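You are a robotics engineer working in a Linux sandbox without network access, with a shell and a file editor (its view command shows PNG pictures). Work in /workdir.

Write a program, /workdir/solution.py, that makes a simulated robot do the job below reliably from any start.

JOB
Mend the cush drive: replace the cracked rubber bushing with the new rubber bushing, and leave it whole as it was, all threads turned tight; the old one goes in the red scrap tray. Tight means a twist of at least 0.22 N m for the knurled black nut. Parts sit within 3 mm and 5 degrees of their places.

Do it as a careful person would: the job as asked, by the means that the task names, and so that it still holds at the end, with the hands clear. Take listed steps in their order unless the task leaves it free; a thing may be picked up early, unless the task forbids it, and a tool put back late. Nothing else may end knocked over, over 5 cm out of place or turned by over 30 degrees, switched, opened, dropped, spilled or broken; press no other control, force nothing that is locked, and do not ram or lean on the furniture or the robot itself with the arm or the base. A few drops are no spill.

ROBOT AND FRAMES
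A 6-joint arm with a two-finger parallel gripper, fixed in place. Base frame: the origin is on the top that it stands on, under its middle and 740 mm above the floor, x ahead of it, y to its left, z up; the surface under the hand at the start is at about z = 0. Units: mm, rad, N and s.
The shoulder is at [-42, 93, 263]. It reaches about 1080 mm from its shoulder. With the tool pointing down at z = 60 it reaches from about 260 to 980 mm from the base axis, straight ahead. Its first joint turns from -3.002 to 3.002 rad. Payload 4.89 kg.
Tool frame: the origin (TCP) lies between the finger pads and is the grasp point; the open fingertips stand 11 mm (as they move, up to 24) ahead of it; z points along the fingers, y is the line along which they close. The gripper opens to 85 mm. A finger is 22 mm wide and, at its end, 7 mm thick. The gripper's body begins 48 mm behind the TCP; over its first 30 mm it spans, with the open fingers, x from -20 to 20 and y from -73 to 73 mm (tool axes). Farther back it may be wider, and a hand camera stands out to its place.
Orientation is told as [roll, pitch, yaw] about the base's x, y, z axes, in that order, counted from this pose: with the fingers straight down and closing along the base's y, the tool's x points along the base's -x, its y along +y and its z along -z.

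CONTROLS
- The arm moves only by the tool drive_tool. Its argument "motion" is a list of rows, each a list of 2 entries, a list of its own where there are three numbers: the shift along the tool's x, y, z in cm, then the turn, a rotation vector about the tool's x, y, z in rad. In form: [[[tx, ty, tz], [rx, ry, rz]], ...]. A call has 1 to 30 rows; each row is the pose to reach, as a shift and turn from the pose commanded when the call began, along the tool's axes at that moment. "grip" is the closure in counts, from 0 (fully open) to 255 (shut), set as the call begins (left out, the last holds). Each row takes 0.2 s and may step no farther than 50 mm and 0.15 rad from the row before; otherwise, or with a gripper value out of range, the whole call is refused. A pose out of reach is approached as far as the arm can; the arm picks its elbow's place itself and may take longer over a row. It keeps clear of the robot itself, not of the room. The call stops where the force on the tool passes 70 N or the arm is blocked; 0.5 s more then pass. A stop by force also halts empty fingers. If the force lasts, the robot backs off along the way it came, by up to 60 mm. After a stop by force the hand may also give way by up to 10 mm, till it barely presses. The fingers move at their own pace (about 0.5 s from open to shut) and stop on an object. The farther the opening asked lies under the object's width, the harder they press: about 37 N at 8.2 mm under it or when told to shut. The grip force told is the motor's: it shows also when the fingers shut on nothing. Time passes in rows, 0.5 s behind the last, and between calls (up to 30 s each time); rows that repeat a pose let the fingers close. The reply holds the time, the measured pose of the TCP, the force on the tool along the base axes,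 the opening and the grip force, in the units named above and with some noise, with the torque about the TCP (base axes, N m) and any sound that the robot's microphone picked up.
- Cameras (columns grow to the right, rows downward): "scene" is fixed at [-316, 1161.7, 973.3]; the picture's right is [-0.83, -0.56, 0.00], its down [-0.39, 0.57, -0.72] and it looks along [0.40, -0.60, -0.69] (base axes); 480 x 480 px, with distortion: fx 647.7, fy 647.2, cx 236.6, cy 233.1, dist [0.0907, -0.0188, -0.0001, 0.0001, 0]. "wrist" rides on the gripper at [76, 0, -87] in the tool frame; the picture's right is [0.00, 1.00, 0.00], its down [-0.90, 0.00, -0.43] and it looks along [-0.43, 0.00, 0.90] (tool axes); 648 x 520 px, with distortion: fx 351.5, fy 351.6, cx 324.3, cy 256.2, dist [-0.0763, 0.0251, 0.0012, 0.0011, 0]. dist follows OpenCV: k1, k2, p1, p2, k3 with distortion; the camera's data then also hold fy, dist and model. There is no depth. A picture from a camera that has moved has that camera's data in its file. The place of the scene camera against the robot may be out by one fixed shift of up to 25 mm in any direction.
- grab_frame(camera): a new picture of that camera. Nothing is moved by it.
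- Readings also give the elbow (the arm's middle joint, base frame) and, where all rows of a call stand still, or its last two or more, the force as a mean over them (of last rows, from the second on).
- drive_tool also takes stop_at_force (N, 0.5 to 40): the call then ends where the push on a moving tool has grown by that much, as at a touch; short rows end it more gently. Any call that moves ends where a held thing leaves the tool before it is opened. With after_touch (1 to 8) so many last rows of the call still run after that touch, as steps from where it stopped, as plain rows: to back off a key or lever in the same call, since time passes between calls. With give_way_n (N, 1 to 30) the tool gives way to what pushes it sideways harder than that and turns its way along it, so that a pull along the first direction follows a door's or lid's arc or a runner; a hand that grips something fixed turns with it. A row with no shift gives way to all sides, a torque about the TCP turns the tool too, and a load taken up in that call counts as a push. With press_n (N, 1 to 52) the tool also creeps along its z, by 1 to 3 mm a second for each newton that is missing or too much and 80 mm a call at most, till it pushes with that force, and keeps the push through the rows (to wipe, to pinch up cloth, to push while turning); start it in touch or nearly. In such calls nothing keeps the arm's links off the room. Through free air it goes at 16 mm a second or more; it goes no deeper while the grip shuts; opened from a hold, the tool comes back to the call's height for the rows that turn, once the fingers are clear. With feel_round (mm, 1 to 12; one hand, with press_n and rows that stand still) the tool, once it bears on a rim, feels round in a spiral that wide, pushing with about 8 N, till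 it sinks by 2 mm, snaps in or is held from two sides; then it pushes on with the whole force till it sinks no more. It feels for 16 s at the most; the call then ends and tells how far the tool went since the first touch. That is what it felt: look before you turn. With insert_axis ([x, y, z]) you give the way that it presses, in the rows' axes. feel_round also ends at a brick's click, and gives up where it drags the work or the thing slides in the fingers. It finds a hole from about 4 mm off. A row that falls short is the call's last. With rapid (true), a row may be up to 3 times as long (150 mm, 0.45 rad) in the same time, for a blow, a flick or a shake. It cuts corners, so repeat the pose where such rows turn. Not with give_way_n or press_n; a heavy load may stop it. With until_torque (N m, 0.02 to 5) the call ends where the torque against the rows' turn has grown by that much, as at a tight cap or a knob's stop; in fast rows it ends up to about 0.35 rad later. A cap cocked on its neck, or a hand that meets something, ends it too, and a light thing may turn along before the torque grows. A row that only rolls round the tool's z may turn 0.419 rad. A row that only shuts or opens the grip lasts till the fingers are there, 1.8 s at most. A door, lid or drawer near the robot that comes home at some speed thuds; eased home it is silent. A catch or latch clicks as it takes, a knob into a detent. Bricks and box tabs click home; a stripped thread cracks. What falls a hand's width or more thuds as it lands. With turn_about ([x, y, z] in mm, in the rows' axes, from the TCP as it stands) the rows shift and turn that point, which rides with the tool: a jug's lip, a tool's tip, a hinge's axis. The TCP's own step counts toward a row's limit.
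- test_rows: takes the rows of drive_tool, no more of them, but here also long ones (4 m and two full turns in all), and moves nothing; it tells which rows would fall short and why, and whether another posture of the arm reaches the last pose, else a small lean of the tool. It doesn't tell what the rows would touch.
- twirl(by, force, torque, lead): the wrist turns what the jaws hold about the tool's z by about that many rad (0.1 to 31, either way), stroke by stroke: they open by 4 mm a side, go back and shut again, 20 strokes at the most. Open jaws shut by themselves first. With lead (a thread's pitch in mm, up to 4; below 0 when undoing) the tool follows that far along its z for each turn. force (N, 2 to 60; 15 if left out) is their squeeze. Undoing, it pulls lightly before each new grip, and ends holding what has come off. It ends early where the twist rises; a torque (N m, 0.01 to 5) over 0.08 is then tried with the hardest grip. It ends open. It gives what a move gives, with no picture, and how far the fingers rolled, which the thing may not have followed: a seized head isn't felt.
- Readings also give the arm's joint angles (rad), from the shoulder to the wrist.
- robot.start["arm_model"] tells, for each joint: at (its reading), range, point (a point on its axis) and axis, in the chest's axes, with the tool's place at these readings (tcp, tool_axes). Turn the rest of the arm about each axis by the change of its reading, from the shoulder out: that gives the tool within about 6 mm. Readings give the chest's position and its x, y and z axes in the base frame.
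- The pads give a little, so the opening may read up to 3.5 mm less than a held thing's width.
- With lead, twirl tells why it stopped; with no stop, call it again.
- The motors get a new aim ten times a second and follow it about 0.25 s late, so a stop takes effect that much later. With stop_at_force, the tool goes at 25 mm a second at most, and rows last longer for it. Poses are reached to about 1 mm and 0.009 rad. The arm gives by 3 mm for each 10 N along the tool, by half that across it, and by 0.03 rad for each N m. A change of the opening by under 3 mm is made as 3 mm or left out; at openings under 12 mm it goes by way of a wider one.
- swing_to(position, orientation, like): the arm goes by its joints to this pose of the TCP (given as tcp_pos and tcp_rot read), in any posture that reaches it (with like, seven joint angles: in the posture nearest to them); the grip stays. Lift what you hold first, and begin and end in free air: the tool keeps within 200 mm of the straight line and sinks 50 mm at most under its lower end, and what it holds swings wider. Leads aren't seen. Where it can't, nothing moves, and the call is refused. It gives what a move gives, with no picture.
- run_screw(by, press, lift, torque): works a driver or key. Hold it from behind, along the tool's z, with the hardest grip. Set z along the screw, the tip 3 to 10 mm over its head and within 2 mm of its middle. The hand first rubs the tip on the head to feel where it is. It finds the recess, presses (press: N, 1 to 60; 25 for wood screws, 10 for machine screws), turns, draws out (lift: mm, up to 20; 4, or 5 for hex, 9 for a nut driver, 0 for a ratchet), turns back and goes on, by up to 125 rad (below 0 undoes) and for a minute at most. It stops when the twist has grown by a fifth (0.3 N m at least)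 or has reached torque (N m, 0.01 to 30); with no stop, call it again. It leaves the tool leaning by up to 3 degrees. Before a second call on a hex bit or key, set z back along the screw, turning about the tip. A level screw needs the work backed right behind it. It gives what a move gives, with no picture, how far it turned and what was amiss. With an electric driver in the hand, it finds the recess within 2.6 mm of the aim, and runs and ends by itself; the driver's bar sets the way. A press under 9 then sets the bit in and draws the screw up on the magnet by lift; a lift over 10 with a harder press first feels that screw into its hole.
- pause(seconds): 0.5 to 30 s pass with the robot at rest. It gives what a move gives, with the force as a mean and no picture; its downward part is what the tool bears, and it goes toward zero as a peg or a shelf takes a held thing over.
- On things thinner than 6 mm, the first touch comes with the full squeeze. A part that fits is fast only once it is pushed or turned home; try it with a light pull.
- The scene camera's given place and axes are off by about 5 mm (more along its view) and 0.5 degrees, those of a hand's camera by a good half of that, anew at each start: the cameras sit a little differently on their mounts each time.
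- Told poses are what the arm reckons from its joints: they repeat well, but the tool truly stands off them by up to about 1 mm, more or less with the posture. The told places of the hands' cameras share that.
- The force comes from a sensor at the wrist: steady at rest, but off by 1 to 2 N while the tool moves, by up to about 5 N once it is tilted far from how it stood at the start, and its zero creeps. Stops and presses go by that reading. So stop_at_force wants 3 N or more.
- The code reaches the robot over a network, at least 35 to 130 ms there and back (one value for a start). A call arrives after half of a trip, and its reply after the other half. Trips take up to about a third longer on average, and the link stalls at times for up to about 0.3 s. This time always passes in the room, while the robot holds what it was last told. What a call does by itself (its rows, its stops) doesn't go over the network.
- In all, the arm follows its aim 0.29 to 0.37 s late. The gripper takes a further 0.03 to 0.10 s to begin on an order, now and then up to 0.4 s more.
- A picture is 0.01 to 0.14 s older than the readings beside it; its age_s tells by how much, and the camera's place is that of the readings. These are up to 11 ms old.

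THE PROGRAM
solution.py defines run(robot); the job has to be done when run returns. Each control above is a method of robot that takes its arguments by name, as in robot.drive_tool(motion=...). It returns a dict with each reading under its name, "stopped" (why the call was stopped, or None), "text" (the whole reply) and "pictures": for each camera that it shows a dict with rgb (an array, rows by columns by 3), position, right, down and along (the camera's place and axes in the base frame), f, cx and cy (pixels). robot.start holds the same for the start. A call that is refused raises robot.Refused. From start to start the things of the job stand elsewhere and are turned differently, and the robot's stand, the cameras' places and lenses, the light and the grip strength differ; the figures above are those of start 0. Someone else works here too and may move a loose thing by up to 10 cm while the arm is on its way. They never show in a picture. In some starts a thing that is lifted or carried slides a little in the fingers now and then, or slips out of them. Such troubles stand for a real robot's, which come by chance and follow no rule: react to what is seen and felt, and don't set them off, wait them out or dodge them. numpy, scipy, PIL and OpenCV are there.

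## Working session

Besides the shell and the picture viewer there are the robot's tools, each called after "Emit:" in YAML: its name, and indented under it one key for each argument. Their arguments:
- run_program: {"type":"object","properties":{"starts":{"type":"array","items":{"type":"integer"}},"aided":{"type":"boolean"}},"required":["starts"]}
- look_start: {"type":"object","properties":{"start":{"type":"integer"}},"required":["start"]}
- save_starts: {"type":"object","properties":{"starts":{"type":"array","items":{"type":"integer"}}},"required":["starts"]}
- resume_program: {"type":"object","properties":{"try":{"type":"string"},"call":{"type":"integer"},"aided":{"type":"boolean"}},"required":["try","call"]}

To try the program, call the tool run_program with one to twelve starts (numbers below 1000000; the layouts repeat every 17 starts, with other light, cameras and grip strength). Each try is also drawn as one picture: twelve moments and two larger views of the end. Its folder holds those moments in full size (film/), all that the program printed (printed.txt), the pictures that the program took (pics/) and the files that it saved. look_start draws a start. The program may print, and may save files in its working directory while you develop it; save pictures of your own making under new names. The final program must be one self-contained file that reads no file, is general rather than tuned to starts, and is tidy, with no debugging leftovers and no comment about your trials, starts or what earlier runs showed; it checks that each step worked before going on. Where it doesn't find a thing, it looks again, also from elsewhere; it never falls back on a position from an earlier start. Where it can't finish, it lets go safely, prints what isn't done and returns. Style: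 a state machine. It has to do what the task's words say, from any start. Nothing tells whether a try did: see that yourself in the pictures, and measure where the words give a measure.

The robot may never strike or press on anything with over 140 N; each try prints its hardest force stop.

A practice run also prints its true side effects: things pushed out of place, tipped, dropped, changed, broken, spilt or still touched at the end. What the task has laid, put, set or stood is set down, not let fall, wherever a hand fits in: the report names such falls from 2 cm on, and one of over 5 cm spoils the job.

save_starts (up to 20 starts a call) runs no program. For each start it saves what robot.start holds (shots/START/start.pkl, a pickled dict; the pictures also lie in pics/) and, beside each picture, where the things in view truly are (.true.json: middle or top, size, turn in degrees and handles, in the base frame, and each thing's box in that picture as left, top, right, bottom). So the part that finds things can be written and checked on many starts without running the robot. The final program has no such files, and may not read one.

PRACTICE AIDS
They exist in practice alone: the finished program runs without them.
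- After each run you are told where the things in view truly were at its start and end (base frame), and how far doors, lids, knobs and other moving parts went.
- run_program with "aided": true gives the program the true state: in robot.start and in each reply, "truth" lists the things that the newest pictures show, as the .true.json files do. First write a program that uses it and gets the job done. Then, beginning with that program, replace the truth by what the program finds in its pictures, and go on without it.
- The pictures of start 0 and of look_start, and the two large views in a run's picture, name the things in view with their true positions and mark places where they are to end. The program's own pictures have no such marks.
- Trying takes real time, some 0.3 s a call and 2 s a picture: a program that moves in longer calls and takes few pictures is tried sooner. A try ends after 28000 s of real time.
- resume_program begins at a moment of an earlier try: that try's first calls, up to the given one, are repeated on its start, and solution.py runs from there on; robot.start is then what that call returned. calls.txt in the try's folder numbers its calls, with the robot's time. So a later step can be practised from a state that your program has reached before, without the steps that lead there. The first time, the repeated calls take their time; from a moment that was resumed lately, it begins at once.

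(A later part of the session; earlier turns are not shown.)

View /workdir/view/sc_a.png

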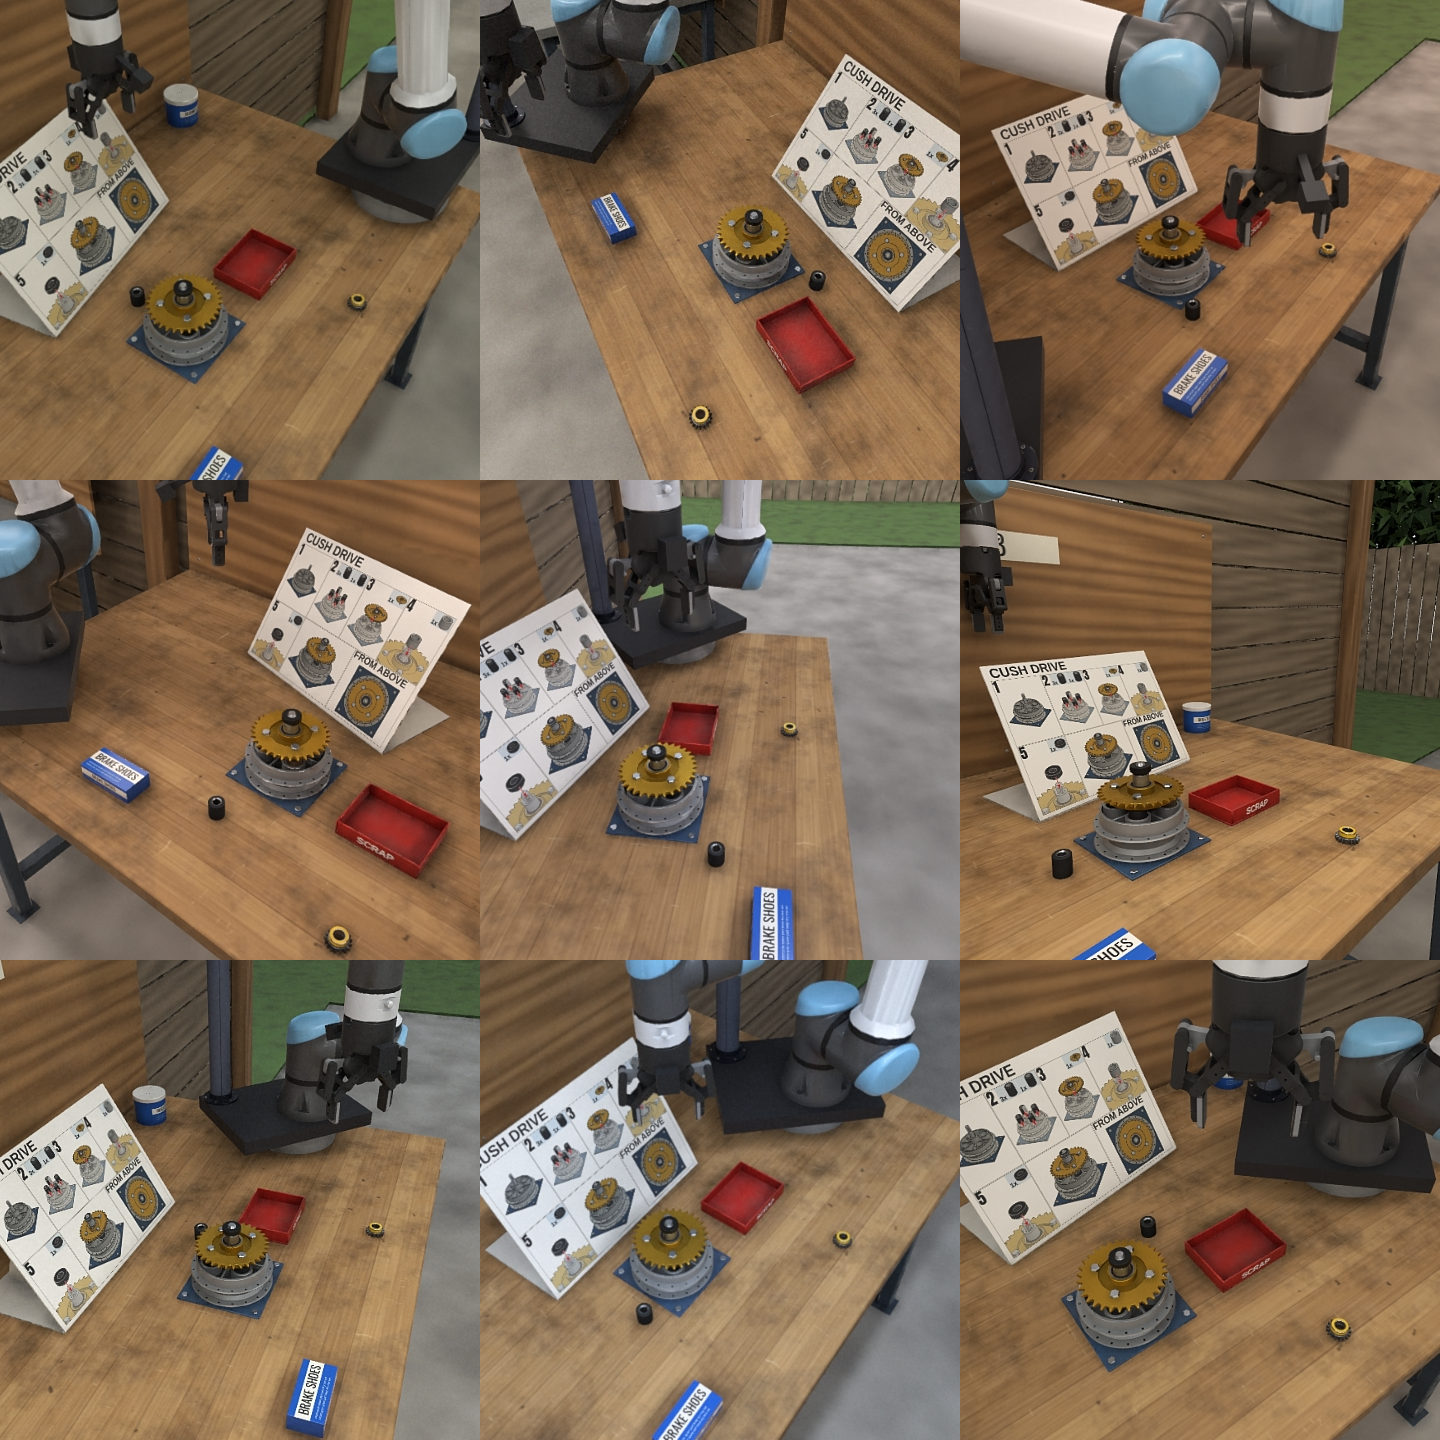

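View /workdir/view/sc_b.png

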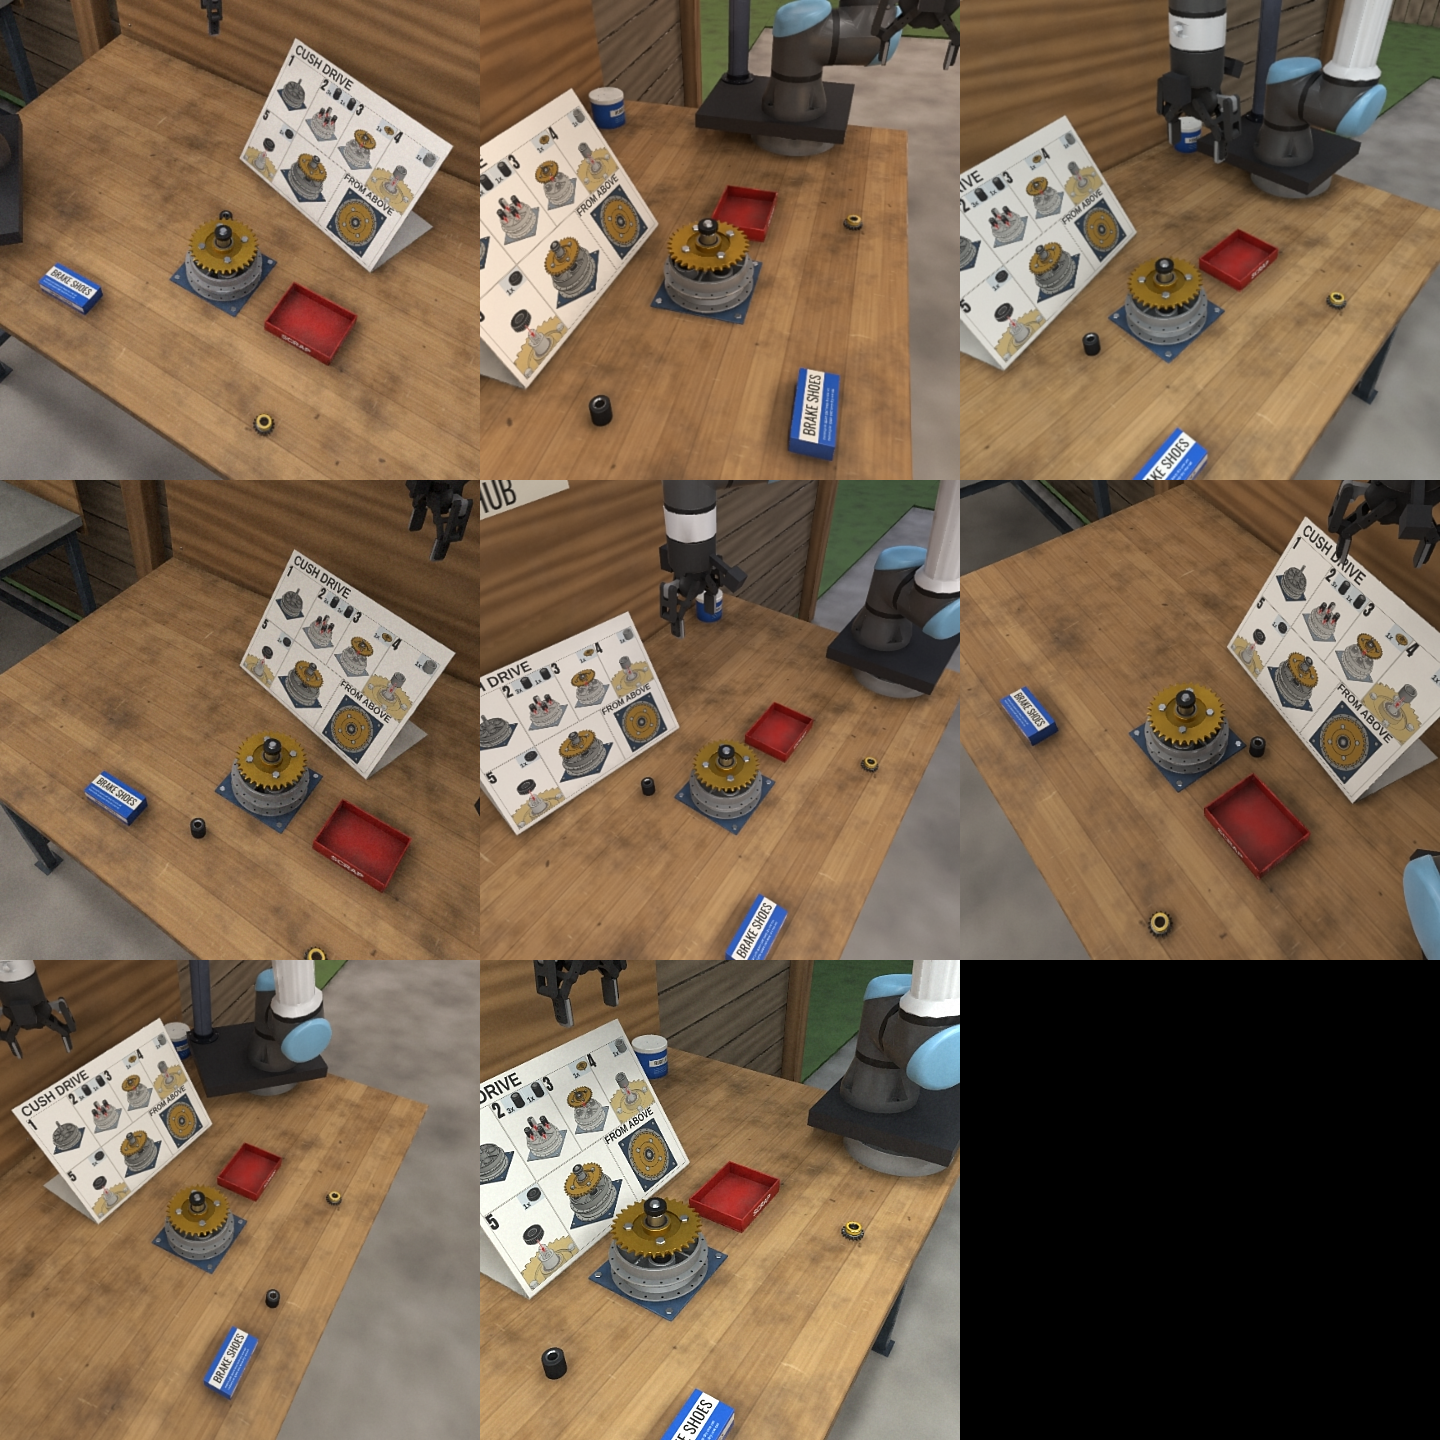

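View /workdir/view/wr_a.png

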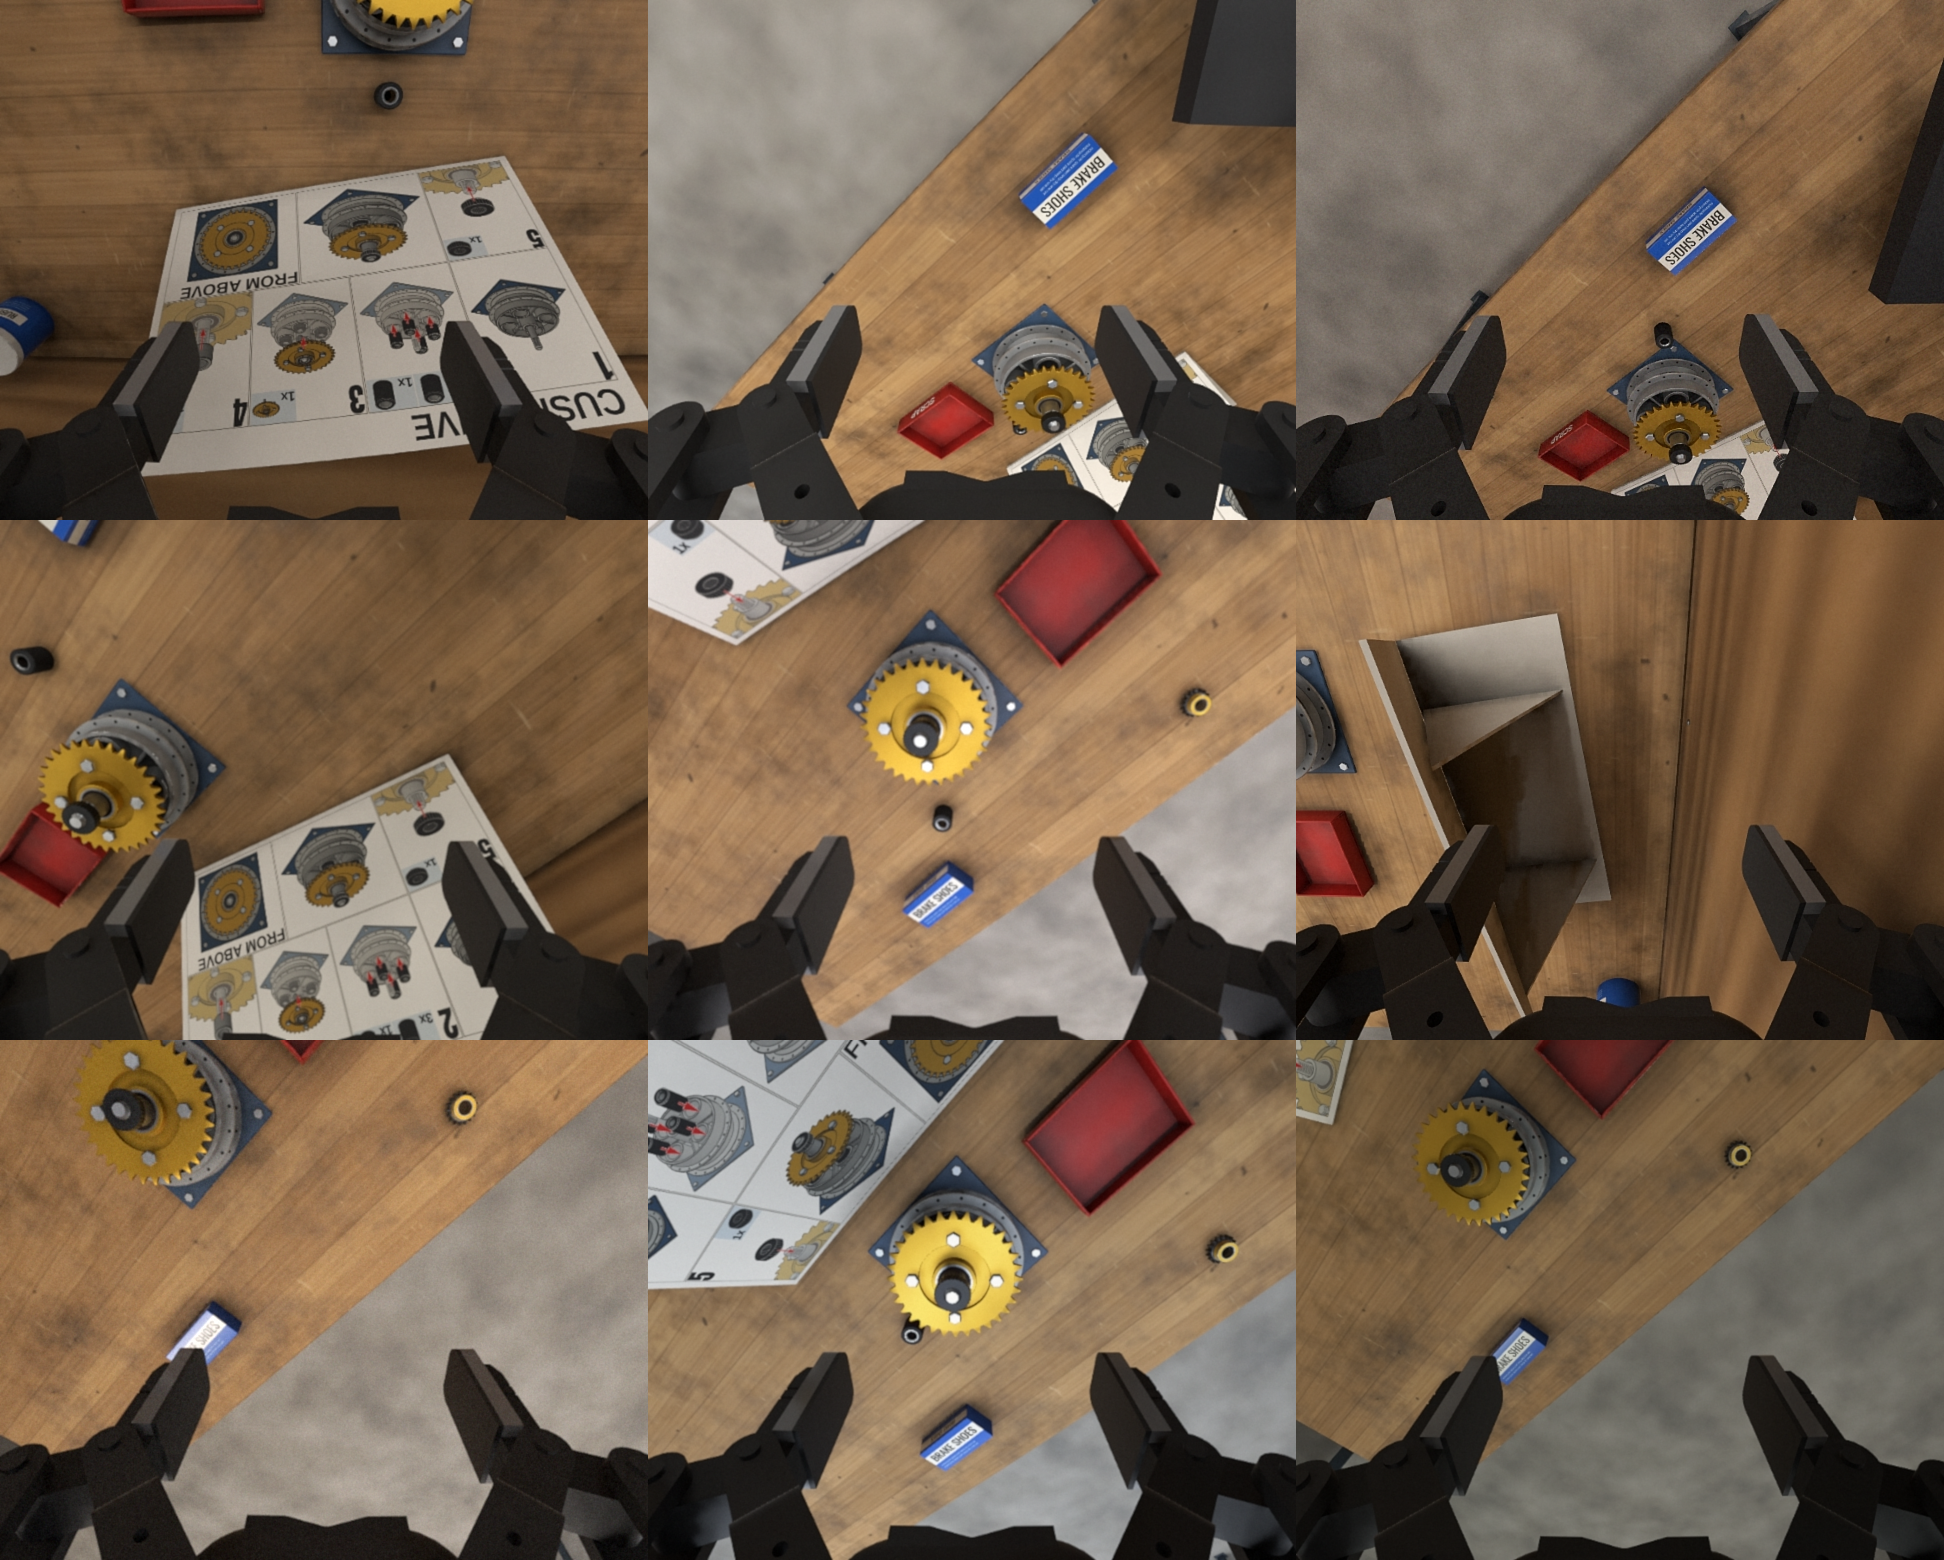

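```bash
cd /workdir; cat > /tmp/a.py <<'E'
import pickle, numpy as np
from scipy.spatial.transform import Rotation as Ro
R0=np.diag([-1.,1,-1])
np.set_printoptions(precision=3,suppress=True)
for s in range(17):
    d=pickle.load(open(f'shots/{s}/start.pkl','rb'))
    R=Ro.from_euler('xyz',d['tcp_rot']).as_matrix()@R0
    w=d['pictures']['wrist']
    print(s,R.T@(w['position']-d['tcp_pos']),R.T@w['right'],R.T@w['along'],w['f'],w['cx'],w['cy'],w['dist'],w['rgb'].shape, d['arm_model']['range'][-1])
E
python3 /tmp/a.py
cat > solution.py <<'E'
import numpy as np
from scipy.spatial.transform import Rotation as Ro
R0=np.diag([-1.,1,-1])
def rot(rpy): return Ro.from_euler('xyz',rpy).as_matrix()@R0
class Arm:
    def __init__(s,robot):
        s.r=robot; s.last=robot.start; s.p=np.array(s.last['tcp_pos']); s.R=rot(s.last['tcp_rot'])
    def go(s,p,R,step=45,**kw):
        p=np.array(p,float)
        d=s.R.T@(p-s.p); w=Ro.from_matrix(s.R.T@R).as_rotvec()
        n=int(max(1,np.ceil(np.linalg.norm(d)/step),np.ceil(np.linalg.norm(w)/0.14)))
        rows=[[(d*k/n/10).tolist(),(w*k/n).tolist()] for k in range(1,n+1)]
        s.last=s.r.drive_tool(motion=rows,**kw)
        s.p,s.R=p,R
        print('go',p,'->',s.last['text'].replace('\n',' | '), list(s.last['pictures']))
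        return s.last
def run(robot):
    a=Arm(robot)
    T={t['name']:t for t in robot.start['truth']}
    print(robot.start['truth'])
    c=np.array(T['knurled black nut']['centre'])
    a.go([330,552,330],rot([0,0,0])); robot.grab_frame(camera='wrist')
    a.go([330,552,270],rot([0,-0.4,0])); robot.grab_frame(camera='wrist')
    a.go([300,552,330],rot([0,0,0]))
    a.go([c[0],c[1],260],rot([0,0,0])); robot.grab_frame(camera='wrist')
    a.go([c[0],c[1],190],rot([0,0,0])); robot.grab_frame(camera='wrist')
    a.go([c[0],c[1],160],rot([0,0,0])); robot.grab_frame(camera='wrist')
    a.go([c[0],c[1],190],rot([0,0,1.57])); robot.grab_frame(camera='wrist')
    a.go([c[0],c[1]-130,190],rot([0,0,1.57])); robot.grab_frame(camera='wrist')
    a.go([c[0],c[1]-130,120],rot([0,-0.6,1.57])); r=robot.grab_frame(camera='wrist')
    print({k:v for k,v in r.items() if k!='pictures'})
    a.go([c[0],c[1]-130,260],rot([0,0,1.57]))
E
```

```text
0 [ 76.101   0.722 -87.199] [0.001 1.    0.001] [-0.431 -0.001  0.902] 351.5 324.3 256.2 [-0.076  0.025  0.001  0.001  0.   ] (520, 648, 3) [-3.05433, 3.05433]
1 [ 76.8  -0.1 -87.3] [-0.002  1.    -0.001] [-0.43   0.001  0.903] 351.5 324.3 256.2 [-0.076  0.025  0.001  0.001  0.   ] (520, 648, 3) [-3.05433, 3.05433]
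2 [ 76.    0.  -86.8] [0.001 1.    0.001] [-0.43  -0.     0.903] 351.5 324.3 256.2 [-0.076  0.025  0.001  0.001  0.   ] (520, 648, 3) [-3.05433, 3.05433]
3 [ 76.574   0.147 -86.847] [0.001 1.    0.   ] [-0.432  0.     0.902] 351.5 324.3 256.2 [-0.076  0.025  0.001  0.001  0.   ] (520, 648, 3) [-3.05433, 3.05433]
4 [ 75.7   0.1 -86.9] [-0.001  1.     0.001] [-0.431 -0.001  0.902] 351.5 324.3 256.2 [-0.076  0.025  0.001  0.001  0.   ] (520, 648, 3) [-3.05433, 3.05433]
5 [ 76.426  -0.647 -87.553] [-0.001  1.     0.001] [-0.428 -0.001  0.904] 351.5 324.3 256.2 [-0.076  0.025  0.001  0.001  0.   ] (520, 648, 3) [-3.05433, 3.05433]
6 [ 76.425  -0.353 -87.153] [-0.001  1.     0.   ] [-0.431 -0.001  0.902] 351.5 324.3 256.2 [-0.076  0.025  0.001  0.001  0.   ] (520, 648, 3) [-3.05433, 3.05433]
7 [ 76.198   0.952 -87.3  ] [0.    1.    0.001] [-0.431 -0.     0.903] 351.5 324.3 256.2 [-0.076  0.025  0.001  0.001  0.   ] (520, 648, 3) [-3.05433, 3.05433]
8 [ 76.9     0.526 -87.101] [ 0.     1.    -0.001] [-0.43   0.001  0.903] 351.5 324.3 256.2 [-0.076  0.025  0.001  0.001  0.   ] (520, 648, 3) [-3.05433, 3.05433]
9 [ 76.525  -0.353 -87.253] [0.001 1.    0.001] [-0.43  -0.     0.903] 351.5 324.3 256.2 [-0.076  0.025  0.001  0.001  0.   ] (520, 648, 3) [-3.05433, 3.05433]
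10 [ 76.174  -0.4   -87.048] [0.001 1.    0.001] [-0.431  0.     0.902] 351.5 324.3 256.2 [-0.076  0.025  0.001  0.001  0.   ] (520, 648, 3) [-3.05433, 3.05433]
11 [ 75.899  -0.527 -87.399] [ 0.002  1.    -0.001] [-0.43   0.002  0.903] 351.5 324.3 256.2 [-0.076  0.025  0.001  0.001  0.   ] (520, 648, 3) [-3.05433, 3.05433]
12 [ 76.099   0.352 -87.2  ] [-0.002  1.     0.001] [-0.428 -0.001  0.903] 351.5 324.3 256.2 [-0.076  0.025  0.001  0.001  0.   ] (520, 648, 3) [-3.05433, 3.05433]
13 [ 76.4   0.6 -87.2] [-0.001  1.    -0.002] [-0.431  0.001  0.902] 351.5 324.3 256.2 [-0.076  0.025  0.001  0.001  0.   ] (520, 648, 3) [-3.05433, 3.05433]
14 [ 76.498   0.779 -87.102] [-0.     1.     0.001] [-0.431 -0.001  0.903] 351.5 324.3 256.2 [-0.076  0.025  0.001  0.001  0.   ] (520, 648, 3) [-3.05433, 3.05433]
15 [ 76.8  -0.3 -87.1] [-0.     1.    -0.001] [-0.431  0.001  0.902] 351.5 324.3 256.2 [-0.076  0.025  0.001  0.001  0.   ] (520, 648, 3) [-3.05433, 3.05433]
16 [ 75.9   0.5 -87.1] [-0.001  1.    -0.001] [-0.429  0.     0.903] 351.5 324.3 256.2 [-0.076  0.025  0.001  0.001  0.   ] (520, 648, 3) [-3.05433, 3.05433]
```

Emit:
run_program:
  starts: [0]
  aided: true

```text
start 0: the program ran to its end; ended at 17 s after 18 calls; force stops 0; side effects: none; picture: runs/002_start0/film.png
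truly, at the start (base frame, mm): new rubber bushing middle [278.0, 594.0, 16.0], turned -83.0 degrees; black rubber bushing middle [125.0, 630.0, 61.0], turned -90.0 degrees; gold sprocket carrier middle [155.0, 600.0, 78.0], turned -90.0 degrees; axle collar middle [155.0, 600.0, 108.0], turned -90.0 degrees; knurled black nut middle [155.0, 600.0, 124.0], turned -90.0 degrees; red scrap tray inside top [140.0, 390.0, 4.0], turned -90.0 degrees; leaflet middle [474.0, 552.0, 133.0], turned -81.0 degrees; red scrap tray middle [140.0, 390.0, 15.0], turned -90.0 degrees
truly, at the end (base frame, mm): new rubber bushing middle [278.0, 594.0, 16.0], turned -83.0 degrees; black rubber bushing middle [185.0, 570.0, 61.0], turned -90.0 degrees; black rubber bushing middle [125.0, 630.0, 61.0], turned -90.0 degrees; gold sprocket carrier middle [155.0, 600.0, 78.0], turned -90.0 degrees; axle collar middle [155.0, 600.0, 108.0], turned -90.0 degrees; knurled black nut middle [155.0, 600.0, 124.0], turned -90.0 degrees; cracked rubber bushing middle [125.0, 570.0, 61.0], turned -90.0 degrees; red scrap tray inside top [140.0, 390.0, 4.0], turned -90.0 degrees; red scrap tray middle [140.0, 390.0, 15.0], turned -90.0 degrees; small yellow marked gear middle [-75.0, 360.0, 9.0], turned -96.0 degrees; leaflet middle [474.0, 552.0, 133.0], turned -81.0 degrees
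finger_force: 0.1 | joint angles: [0.901, 0.377, 0.0, 2.571, 3.438, 1.216, -0.578] | elbow: [152.2, 127.0, 657.9] | joints allow a turn about the tool's z of: [3.491, -2.443] | chest position: [-0.0, 0.2, 263.1] | chest axes: [[1.0, 0.0, 0.0], [0.0, 1.0, 0.0], [0.0, 0.0, 1.0]] []
{'stopped': None, 'text': 'taken', 'taken': '', 'truth': [{'name': 'new rubber bushing', 'centre': [278.0, 594.0, 16.0], 'size': [28.0, 28.0, 32.0], 'yaw': -83.0, 'tilt': 0, 'foot_top_z': [0.0, 32.0]}, {'name': 'black rubber bushing', 'centre': [185.0, 570.0, 61.0], 'size': [28.0, 28.0, 32.0], 'yaw': -90.0, 'tilt': 0, 'foot_top_z': [45.0, 77.0]}, {'name': 'black rubber bushing', 'centre': [125.0, 630.0, 61.0], 'size': [28.0, 28.0, 32.0], 'yaw': -90.0, 'tilt': 0, 'foot_top_z': [45.0, 77.0]}, {'name': 'gold sprocket carrier', 'centre': [155.0, 600.0, 78.0], 'size': [138.0, 138.0, 42.0], 'yaw': -90.0, 'tilt': 0, 'foot_top_z': [57.0, 99.0]}, {'name': 'axle collar', 'centre': [155.0, 600.0, 108.0], 'size': [26.0, 26.0, 18.0], 'yaw': -90.0, 'tilt': 0, 'foot_top_z': [99.0, 117.0]}, {'name': 'knurled black nut', 'centre': [155.0, 600.0, 124.0], 'size': [34.0, 34.0, 14.0], 'yaw': -90.0, 'tilt': 0, 'foot_top_z': [117.0, 131.0]}, {'name': 'cracked rubber bushing', 'centre': [125.0, 570.0, 61.0], 'size': [28.0, 28.0, 32.0], 'yaw': -90.0, 'tilt': 0, 'foot_top_z': [45.0, 77.0]}, {'name': 'red scrap tray inside', 'top': [140.0, 390.0, 4.0], 'size': [124.0, 94.0], 'yaw': -90.0}, {'name': 'red scrap tray', 'centre': [140.0, 390.0, 15.0], 'size': [140.0, 110.0, 30.0], 'yaw': -90.0, 'tilt': 0, 'foot_top_z': [0.0, 30.0]}, {'name': 'small yellow marked gear', 'centre': [-75.0, 360.0, 9.0], 'size': [37.0, 38.0, 18.0], 'yaw': -96.0, 'tilt': 0, 'foot_top_z': [0.0, 18.0]}, {'name': 'leaflet', 'centre': [474.0, 552.0, 133.0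], 'size': [420.0, 193.0, 265.0], 'yaw': -81.0, 'tilt': 0, 'foot_top_z': [0.0, 265.0]}, {'name': 'blue brake shoes box', 'centre': [-55.0, 820.0, 16.0], 'size': [110.0, 55.0, 32.0], 'yaw': -88.0, 'tilt': 0, 'foot_top_z': [0.0, 32.0]}]}
go [155. 470. 260.] -> clock: 16.5 | tcp_pos: [154.7, 469.6, 259.9] | tcp_rot: [0.0, -0.005, 1.567] | contact_force: [0.0, 0.1, -0.9] | torque: [-0.02, -0.01, -0.02] | width: 85.3 | finger_force: 0.0 | joint angles: [1.087, 0.033, 0.0, 2.033, 2.07, 1.569, -0.482] | elbow: [59.8, 14.8, 688.2] | joints allow a turn about the tool's z of: [3.491, -2.443] | chest position: [-0.0, 0.2, 263.1] | chest axes: [[1.0, 0.0, 0.0], [0.0, 1.0, 0.0], [0.0, 0.0, 1.0]] []
```

```bash
cd /workdir; ls runs/002_start0 runs/002_start0/*/; cat runs/002_start0/calls.txt; cut -c1-420 runs/002_start0/printed.txt; cat runs/002_start0/pics/*1_wrist.json
```

```text
runs/002_start0:
calls.txt
film
film.png
pics
printed.txt
solution.py

runs/002_start0/film/:
00_0s.png
01_0s.png
02_6s.png
03_6s.png
04_6s.png
05_11s.png
06_11s.png
07_17s.png
08_17s.png
09_17s.png
10_17s.png
11_17s.png

runs/002_start0/pics/:
000_scene.json
000_scene.png
000_wrist.json
000_wrist.png
002_wrist.json
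002_wrist.png
004_wrist.json
004_wrist.png
008_wrist.json
008_wrist.png
010_wrist.json
010_wrist.png
012_wrist.json
012_wrist.png
015_wrist.json
015_wrist.png
017_wrist.json
017_wrist.png
019_wrist.json
019_wrist.png
1 1.1 s drive_tool
2 1.2 s grab_frame
3 2.6 s drive_tool
4 2.7 s grab_frame
5 4.1 s drive_tool
6 5.8 s drive_tool
7 5.9 s grab_frame
8 7.0 s drive_tool
9 7.1 s grab_frame
10 8.1 s drive_tool
11 8.2 s grab_frame
12 11.4 s drive_tool
13 11.4 s grab_frame
14 12.8 s drive_tool
15 12.9 s grab_frame
16 14.7 s drive_tool
17 14.8 s grab_frame
18 16.5 s drive_tool
[{'name': 'new rubber bushing', 'centre': [278.0, 594.0, 16.0], 'size': [28.0, 28.0, 32.0], 'yaw': -83.0, 'tilt': 0, 'foot_top_z': [0.0, 32.0]}, {'name': 'black rubber bushing', 'centre': [125.0, 630.0, 61.0], 'size': [28.0, 28.0, 32.0], 'yaw': -90.0, 'tilt': 0, 'foot_top_z': [45.0, 77.0]}, {'name': 'gold sprocket carrier', 'centre': [155.0, 600.0, 78.0], 'size': [138.0, 138.0, 42.0], 'yaw': -90.0, 'tilt': 0, 'foot_t
go [330. 552. 330.] -> clock: 1.1 | tcp_pos: [329.7, 551.7, 329.7] | tcp_rot: [0.0, 0.0, -0.002] | contact_force: [0.5, 0.0, -0.4] | torque: [0.01, 0.06, 0.0] | width: 85.3 | finger_force: 0.0 | joint angles: [0.897, 0.286, 0.0, 1.539, 1.826, 1.571, 0.897] | elbow: [130.0, 98.1, 670.9] | joints allow a turn about the tool's z of: [2.094, -3.84] | chest position: [-0.0, 0.2, 263.1] | chest axes: [[1.0, 0.0, 0.0], [0.0
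go [330. 552. 270.] -> clock: 2.6 | tcp_pos: [329.6, 552.4, 270.1] | tcp_rot: [-0.005, -0.396, 0.0] | contact_force: [0.8, 0.8, 0.1] | torque: [-0.15, 0.12, -0.05] | width: 85.3 | finger_force: 0.1 | joint angles: [1.03, 0.305, 0.0, 1.789, 2.302, 1.909, 0.995] | elbow: [120.0, 113.1, 668.0] | joints allow a turn about the tool's z of: [1.92, -4.014] | chest position: [-0.0, 0.2, 263.1] | chest axes: [[1.0, 0.0, 0.0],
go [300. 552. 330.] -> clock: 4.1 | tcp_pos: [300.3, 552.1, 329.5] | tcp_rot: [0.002, -0.005, 0.002] | contact_force: [-0.4, 0.5, -0.9] | torque: [-0.06, -0.05, -0.02] | width: 85.3 | finger_force: 0.1 | joint angles: [0.937, 0.257, 0.0, 1.58, 1.84, 1.574, 0.935] | elbow: [118.0, 91.1, 673.8] | joints allow a turn about the tool's z of: [2.094, -3.84] | chest position: [-0.0, 0.2, 263.1] | chest axes: [[1.0, 0.0, 0.0
go [155. 600. 260.] -> clock: 5.8 | tcp_pos: [154.1, 599.8, 259.2] | tcp_rot: [0.0, -0.004, 0.002] | contact_force: [0.7, 0.0, 0.5] | torque: [0.01, 0.1, 0.0] | width: 85.3 | finger_force: 0.0 | joint angles: [1.194, 0.326, 0.0, 1.677, 2.004, 1.574, 1.194] | elbow: [104.0, 129.0, 665.8] | joints allow a turn about the tool's z of: [1.745, -4.189] | chest position: [-0.0, 0.2, 263.1] | chest axes: [[1.0, 0.0001, 0.0],
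go [155. 600. 190.] -> clock: 7.0 | tcp_pos: [154.5, 600.2, 189.6] | tcp_rot: [-0.002, -0.004, 0.002] | contact_force: [0.5, 0.5, 0.3] | torque: [-0.07, 0.06, 0.0] | width: 85.3 | finger_force: 0.1 | joint angles: [1.194, 0.41, 0.0, 1.761, 2.171, 1.574, 1.192] | elbow: [116.0, 160.0, 653.0] | joints allow a turn about the tool's z of: [1.745, -4.189] | chest position: [-0.0, 0.2, 263.1] | chest axes: [[1.0, 0.0, 0.0]
go [155. 600. 160.] -> clock: 8.1 | tcp_pos: [154.4, 599.4, 159.6] | tcp_rot: [0.0, -0.004, 0.002] | contact_force: [-0.1, -0.3, 0.8] | torque: [0.04, 0.0, 0.01] | width: 85.3 | finger_force: 0.2 | joint angles: [1.194, 0.45, 0.0, 1.792, 2.244, 1.574, 1.192] | elbow: [122.2, 173.9, 646.1] | joints allow a turn about the tool's z of: [1.745, -4.189] | chest position: [-0.0, 0.2, 263.1] | chest axes: [[1.0, 0.0, 0.0], 
go [155. 600. 190.] -> clock: 11.4 | tcp_pos: [154.9, 599.4, 189.6] | tcp_rot: [0.0, -0.002, 1.569] | contact_force: [0.0, 0.4, -0.6] | torque: [-0.06, 0.0, -0.02] | width: 85.3 | finger_force: 0.0 | joint angles: [1.19, 0.408, 0.0, 1.765, 2.173, 1.569, -0.377] | elbow: [116.1, 159.2, 653.0] | joints allow a turn about the tool's z of: [3.316, -2.618] | chest position: [-0.0, 0.2, 263.1] | chest axes: [[1.0, 0.0, 0.0
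go [155. 470. 190.] -> clock: 12.8 | tcp_pos: [154.2, 469.6, 189.8] | tcp_rot: [0.0, -0.005, 1.567] | contact_force: [0.3, 0.6, -0.1] | torque: [-0.1, 0.06, -0.01] | width: 85.3 | finger_force: 0.0 | joint angles: [1.087, 0.14, 0.0, 2.133, 2.276, 1.567, -0.478] | elbow: [81.0, 54.9, 684.2] | joints allow a turn about the tool's z of: [3.491, -2.443] | chest position: [-0.0, 0.2, 263.1] | chest axes: [[1.0, 0.0, 0.0],
go [155. 470. 120.] -> clock: 14.7 | tcp_pos: [154.4, 470.0, 120.2] | tcp_rot: [-0.002, -0.595, 1.567] | contact_force: [-1.6, 0.5, 1.0] | torque: [-0.12, -0.12, -0.16] | width: 85.3 | finger_force: 0.1 | joint angles: [0.901, 0.377, 0.0, 2.571, 3.438, 1.216, -0.578] | elbow: [152.2, 127.0, 657.9] | joints allow a turn about the tool's z of: [3.491, -2.443] | chest position: [-0.0, 0.2, 263.1] | chest axes: [[1.0, 0.
{'stopped': None, 'text': 'taken', 'taken': '', 'truth': [{'name': 'new rubber bushing', 'centre': [278.0, 594.0, 16.0], 'size': [28.0, 28.0, 32.0], 'yaw': -83.0, 'tilt': 0, 'foot_top_z': [0.0, 32.0]}, {'name': 'black rubber bushing', 'centre': [185.0, 570.0, 61.0], 'size': [28.0, 28.0, 32.0], 'yaw': -90.0, 'tilt': 0, 'foot_top_z': [45.0, 77.0]}, {'name': 'black rubber bushing', 'centre': [125.0, 630.0, 61.0], 'size'
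go [155. 470. 260.] -> clock: 16.5 | tcp_pos: [154.7, 469.6, 259.9] | tcp_rot: [0.0, -0.005, 1.567] | contact_force: [0.0, 0.1, -0.9] | torque: [-0.02, -0.01, -0.02] | width: 85.3 | finger_force: 0.0 | joint angles: [1.087, 0.033, 0.0, 2.033, 2.07, 1.569, -0.482] | elbow: [59.8, 14.8, 688.2] | joints allow a turn about the tool's z of: [3.491, -2.443] | chest position: [-0.0, 0.2, 263.1] | chest axes: [[1.0, 0.0, 0.0cat: 'runs/002_start0/pics/*1_wrist.json': No such file or directory
```

View /workdir/runs/002_start0/film.png

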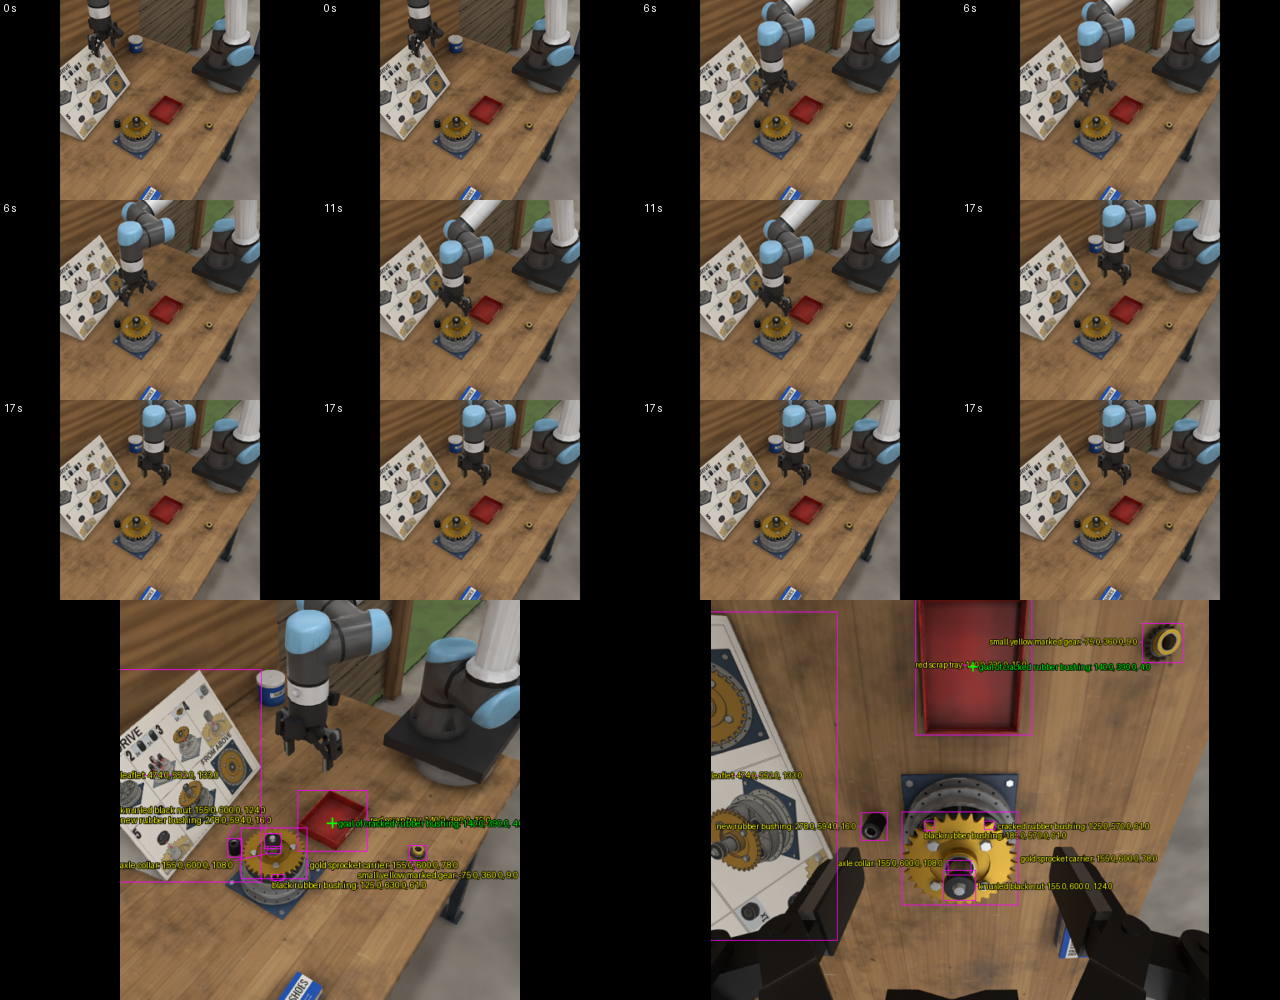

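```bash
cd /workdir; cat > mont.py <<'E'
import sys, cv2, numpy as np
def mont(files,out,n=2,scale=1.0,crop=None,gamma=1.0):
    L=[]
    for f in files:
        im=cv2.imread(f) if isinstance(f,str) else f
        if crop: im=im[crop[1]:crop[3],crop[0]:crop[2]]
        if gamma!=1: im=(255*(im/255.)**gamma).astype(np.uint8)
        im=cv2.resize(im,None,fx=scale,fy=scale,interpolation=cv2.INTER_CUBIC)
        if isinstance(f,str): cv2.putText(im,'/'.join(f.split('/')[-3::2]),(3,14),0,0.45,(0,255,0),1)
        L.append(im)
    H=max(i.shape[0] for i in L);W=max(i.shape[1] for i in L)
    L=[cv2.copyMakeBorder(i,0,H-i.shape[0],0,W-i.shape[1],0) for i in L]
    while len(L)%n: L.append(np.zeros_like(L[0]))
    cv2.imwrite(out,np.vstack([np.hstack(L[i:i+n]) for i in range(0,len(L),n)]))
if __name__=='__main__':
    import argparse
    p=argparse.ArgumentParser();p.add_argument('files',nargs='+');p.add_argument('-o',default='view/m.png');p.add_argument('-n',type=int,default=2);p.add_argument('-s',type=float,default=1);p.add_argument('-c',type=int,nargs=4);p.add_argument('-g',type=float,default=1)
    a=p.parse_args();mont(a.files,a.o,a.n,a.s,a.c,a.g)
E
P=runs/002_start0/pics
python3 -c "
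import cv2
im=cv2.imread('$P/004_wrist.png')[::-1,::-1]
cv2.imwrite('view/leaf.png',cv2.resize(im,None,fx=2.2,fy=2.2,interpolation=cv2.INTER_CUBIC))"
python3 mont.py $P/008_wrist.png $P/010_wrist.png $P/012_wrist.png $P/015_wrist.png $P/017_wrist.png $P/019_wrist.png -n 3
```

```text
(no output)
```

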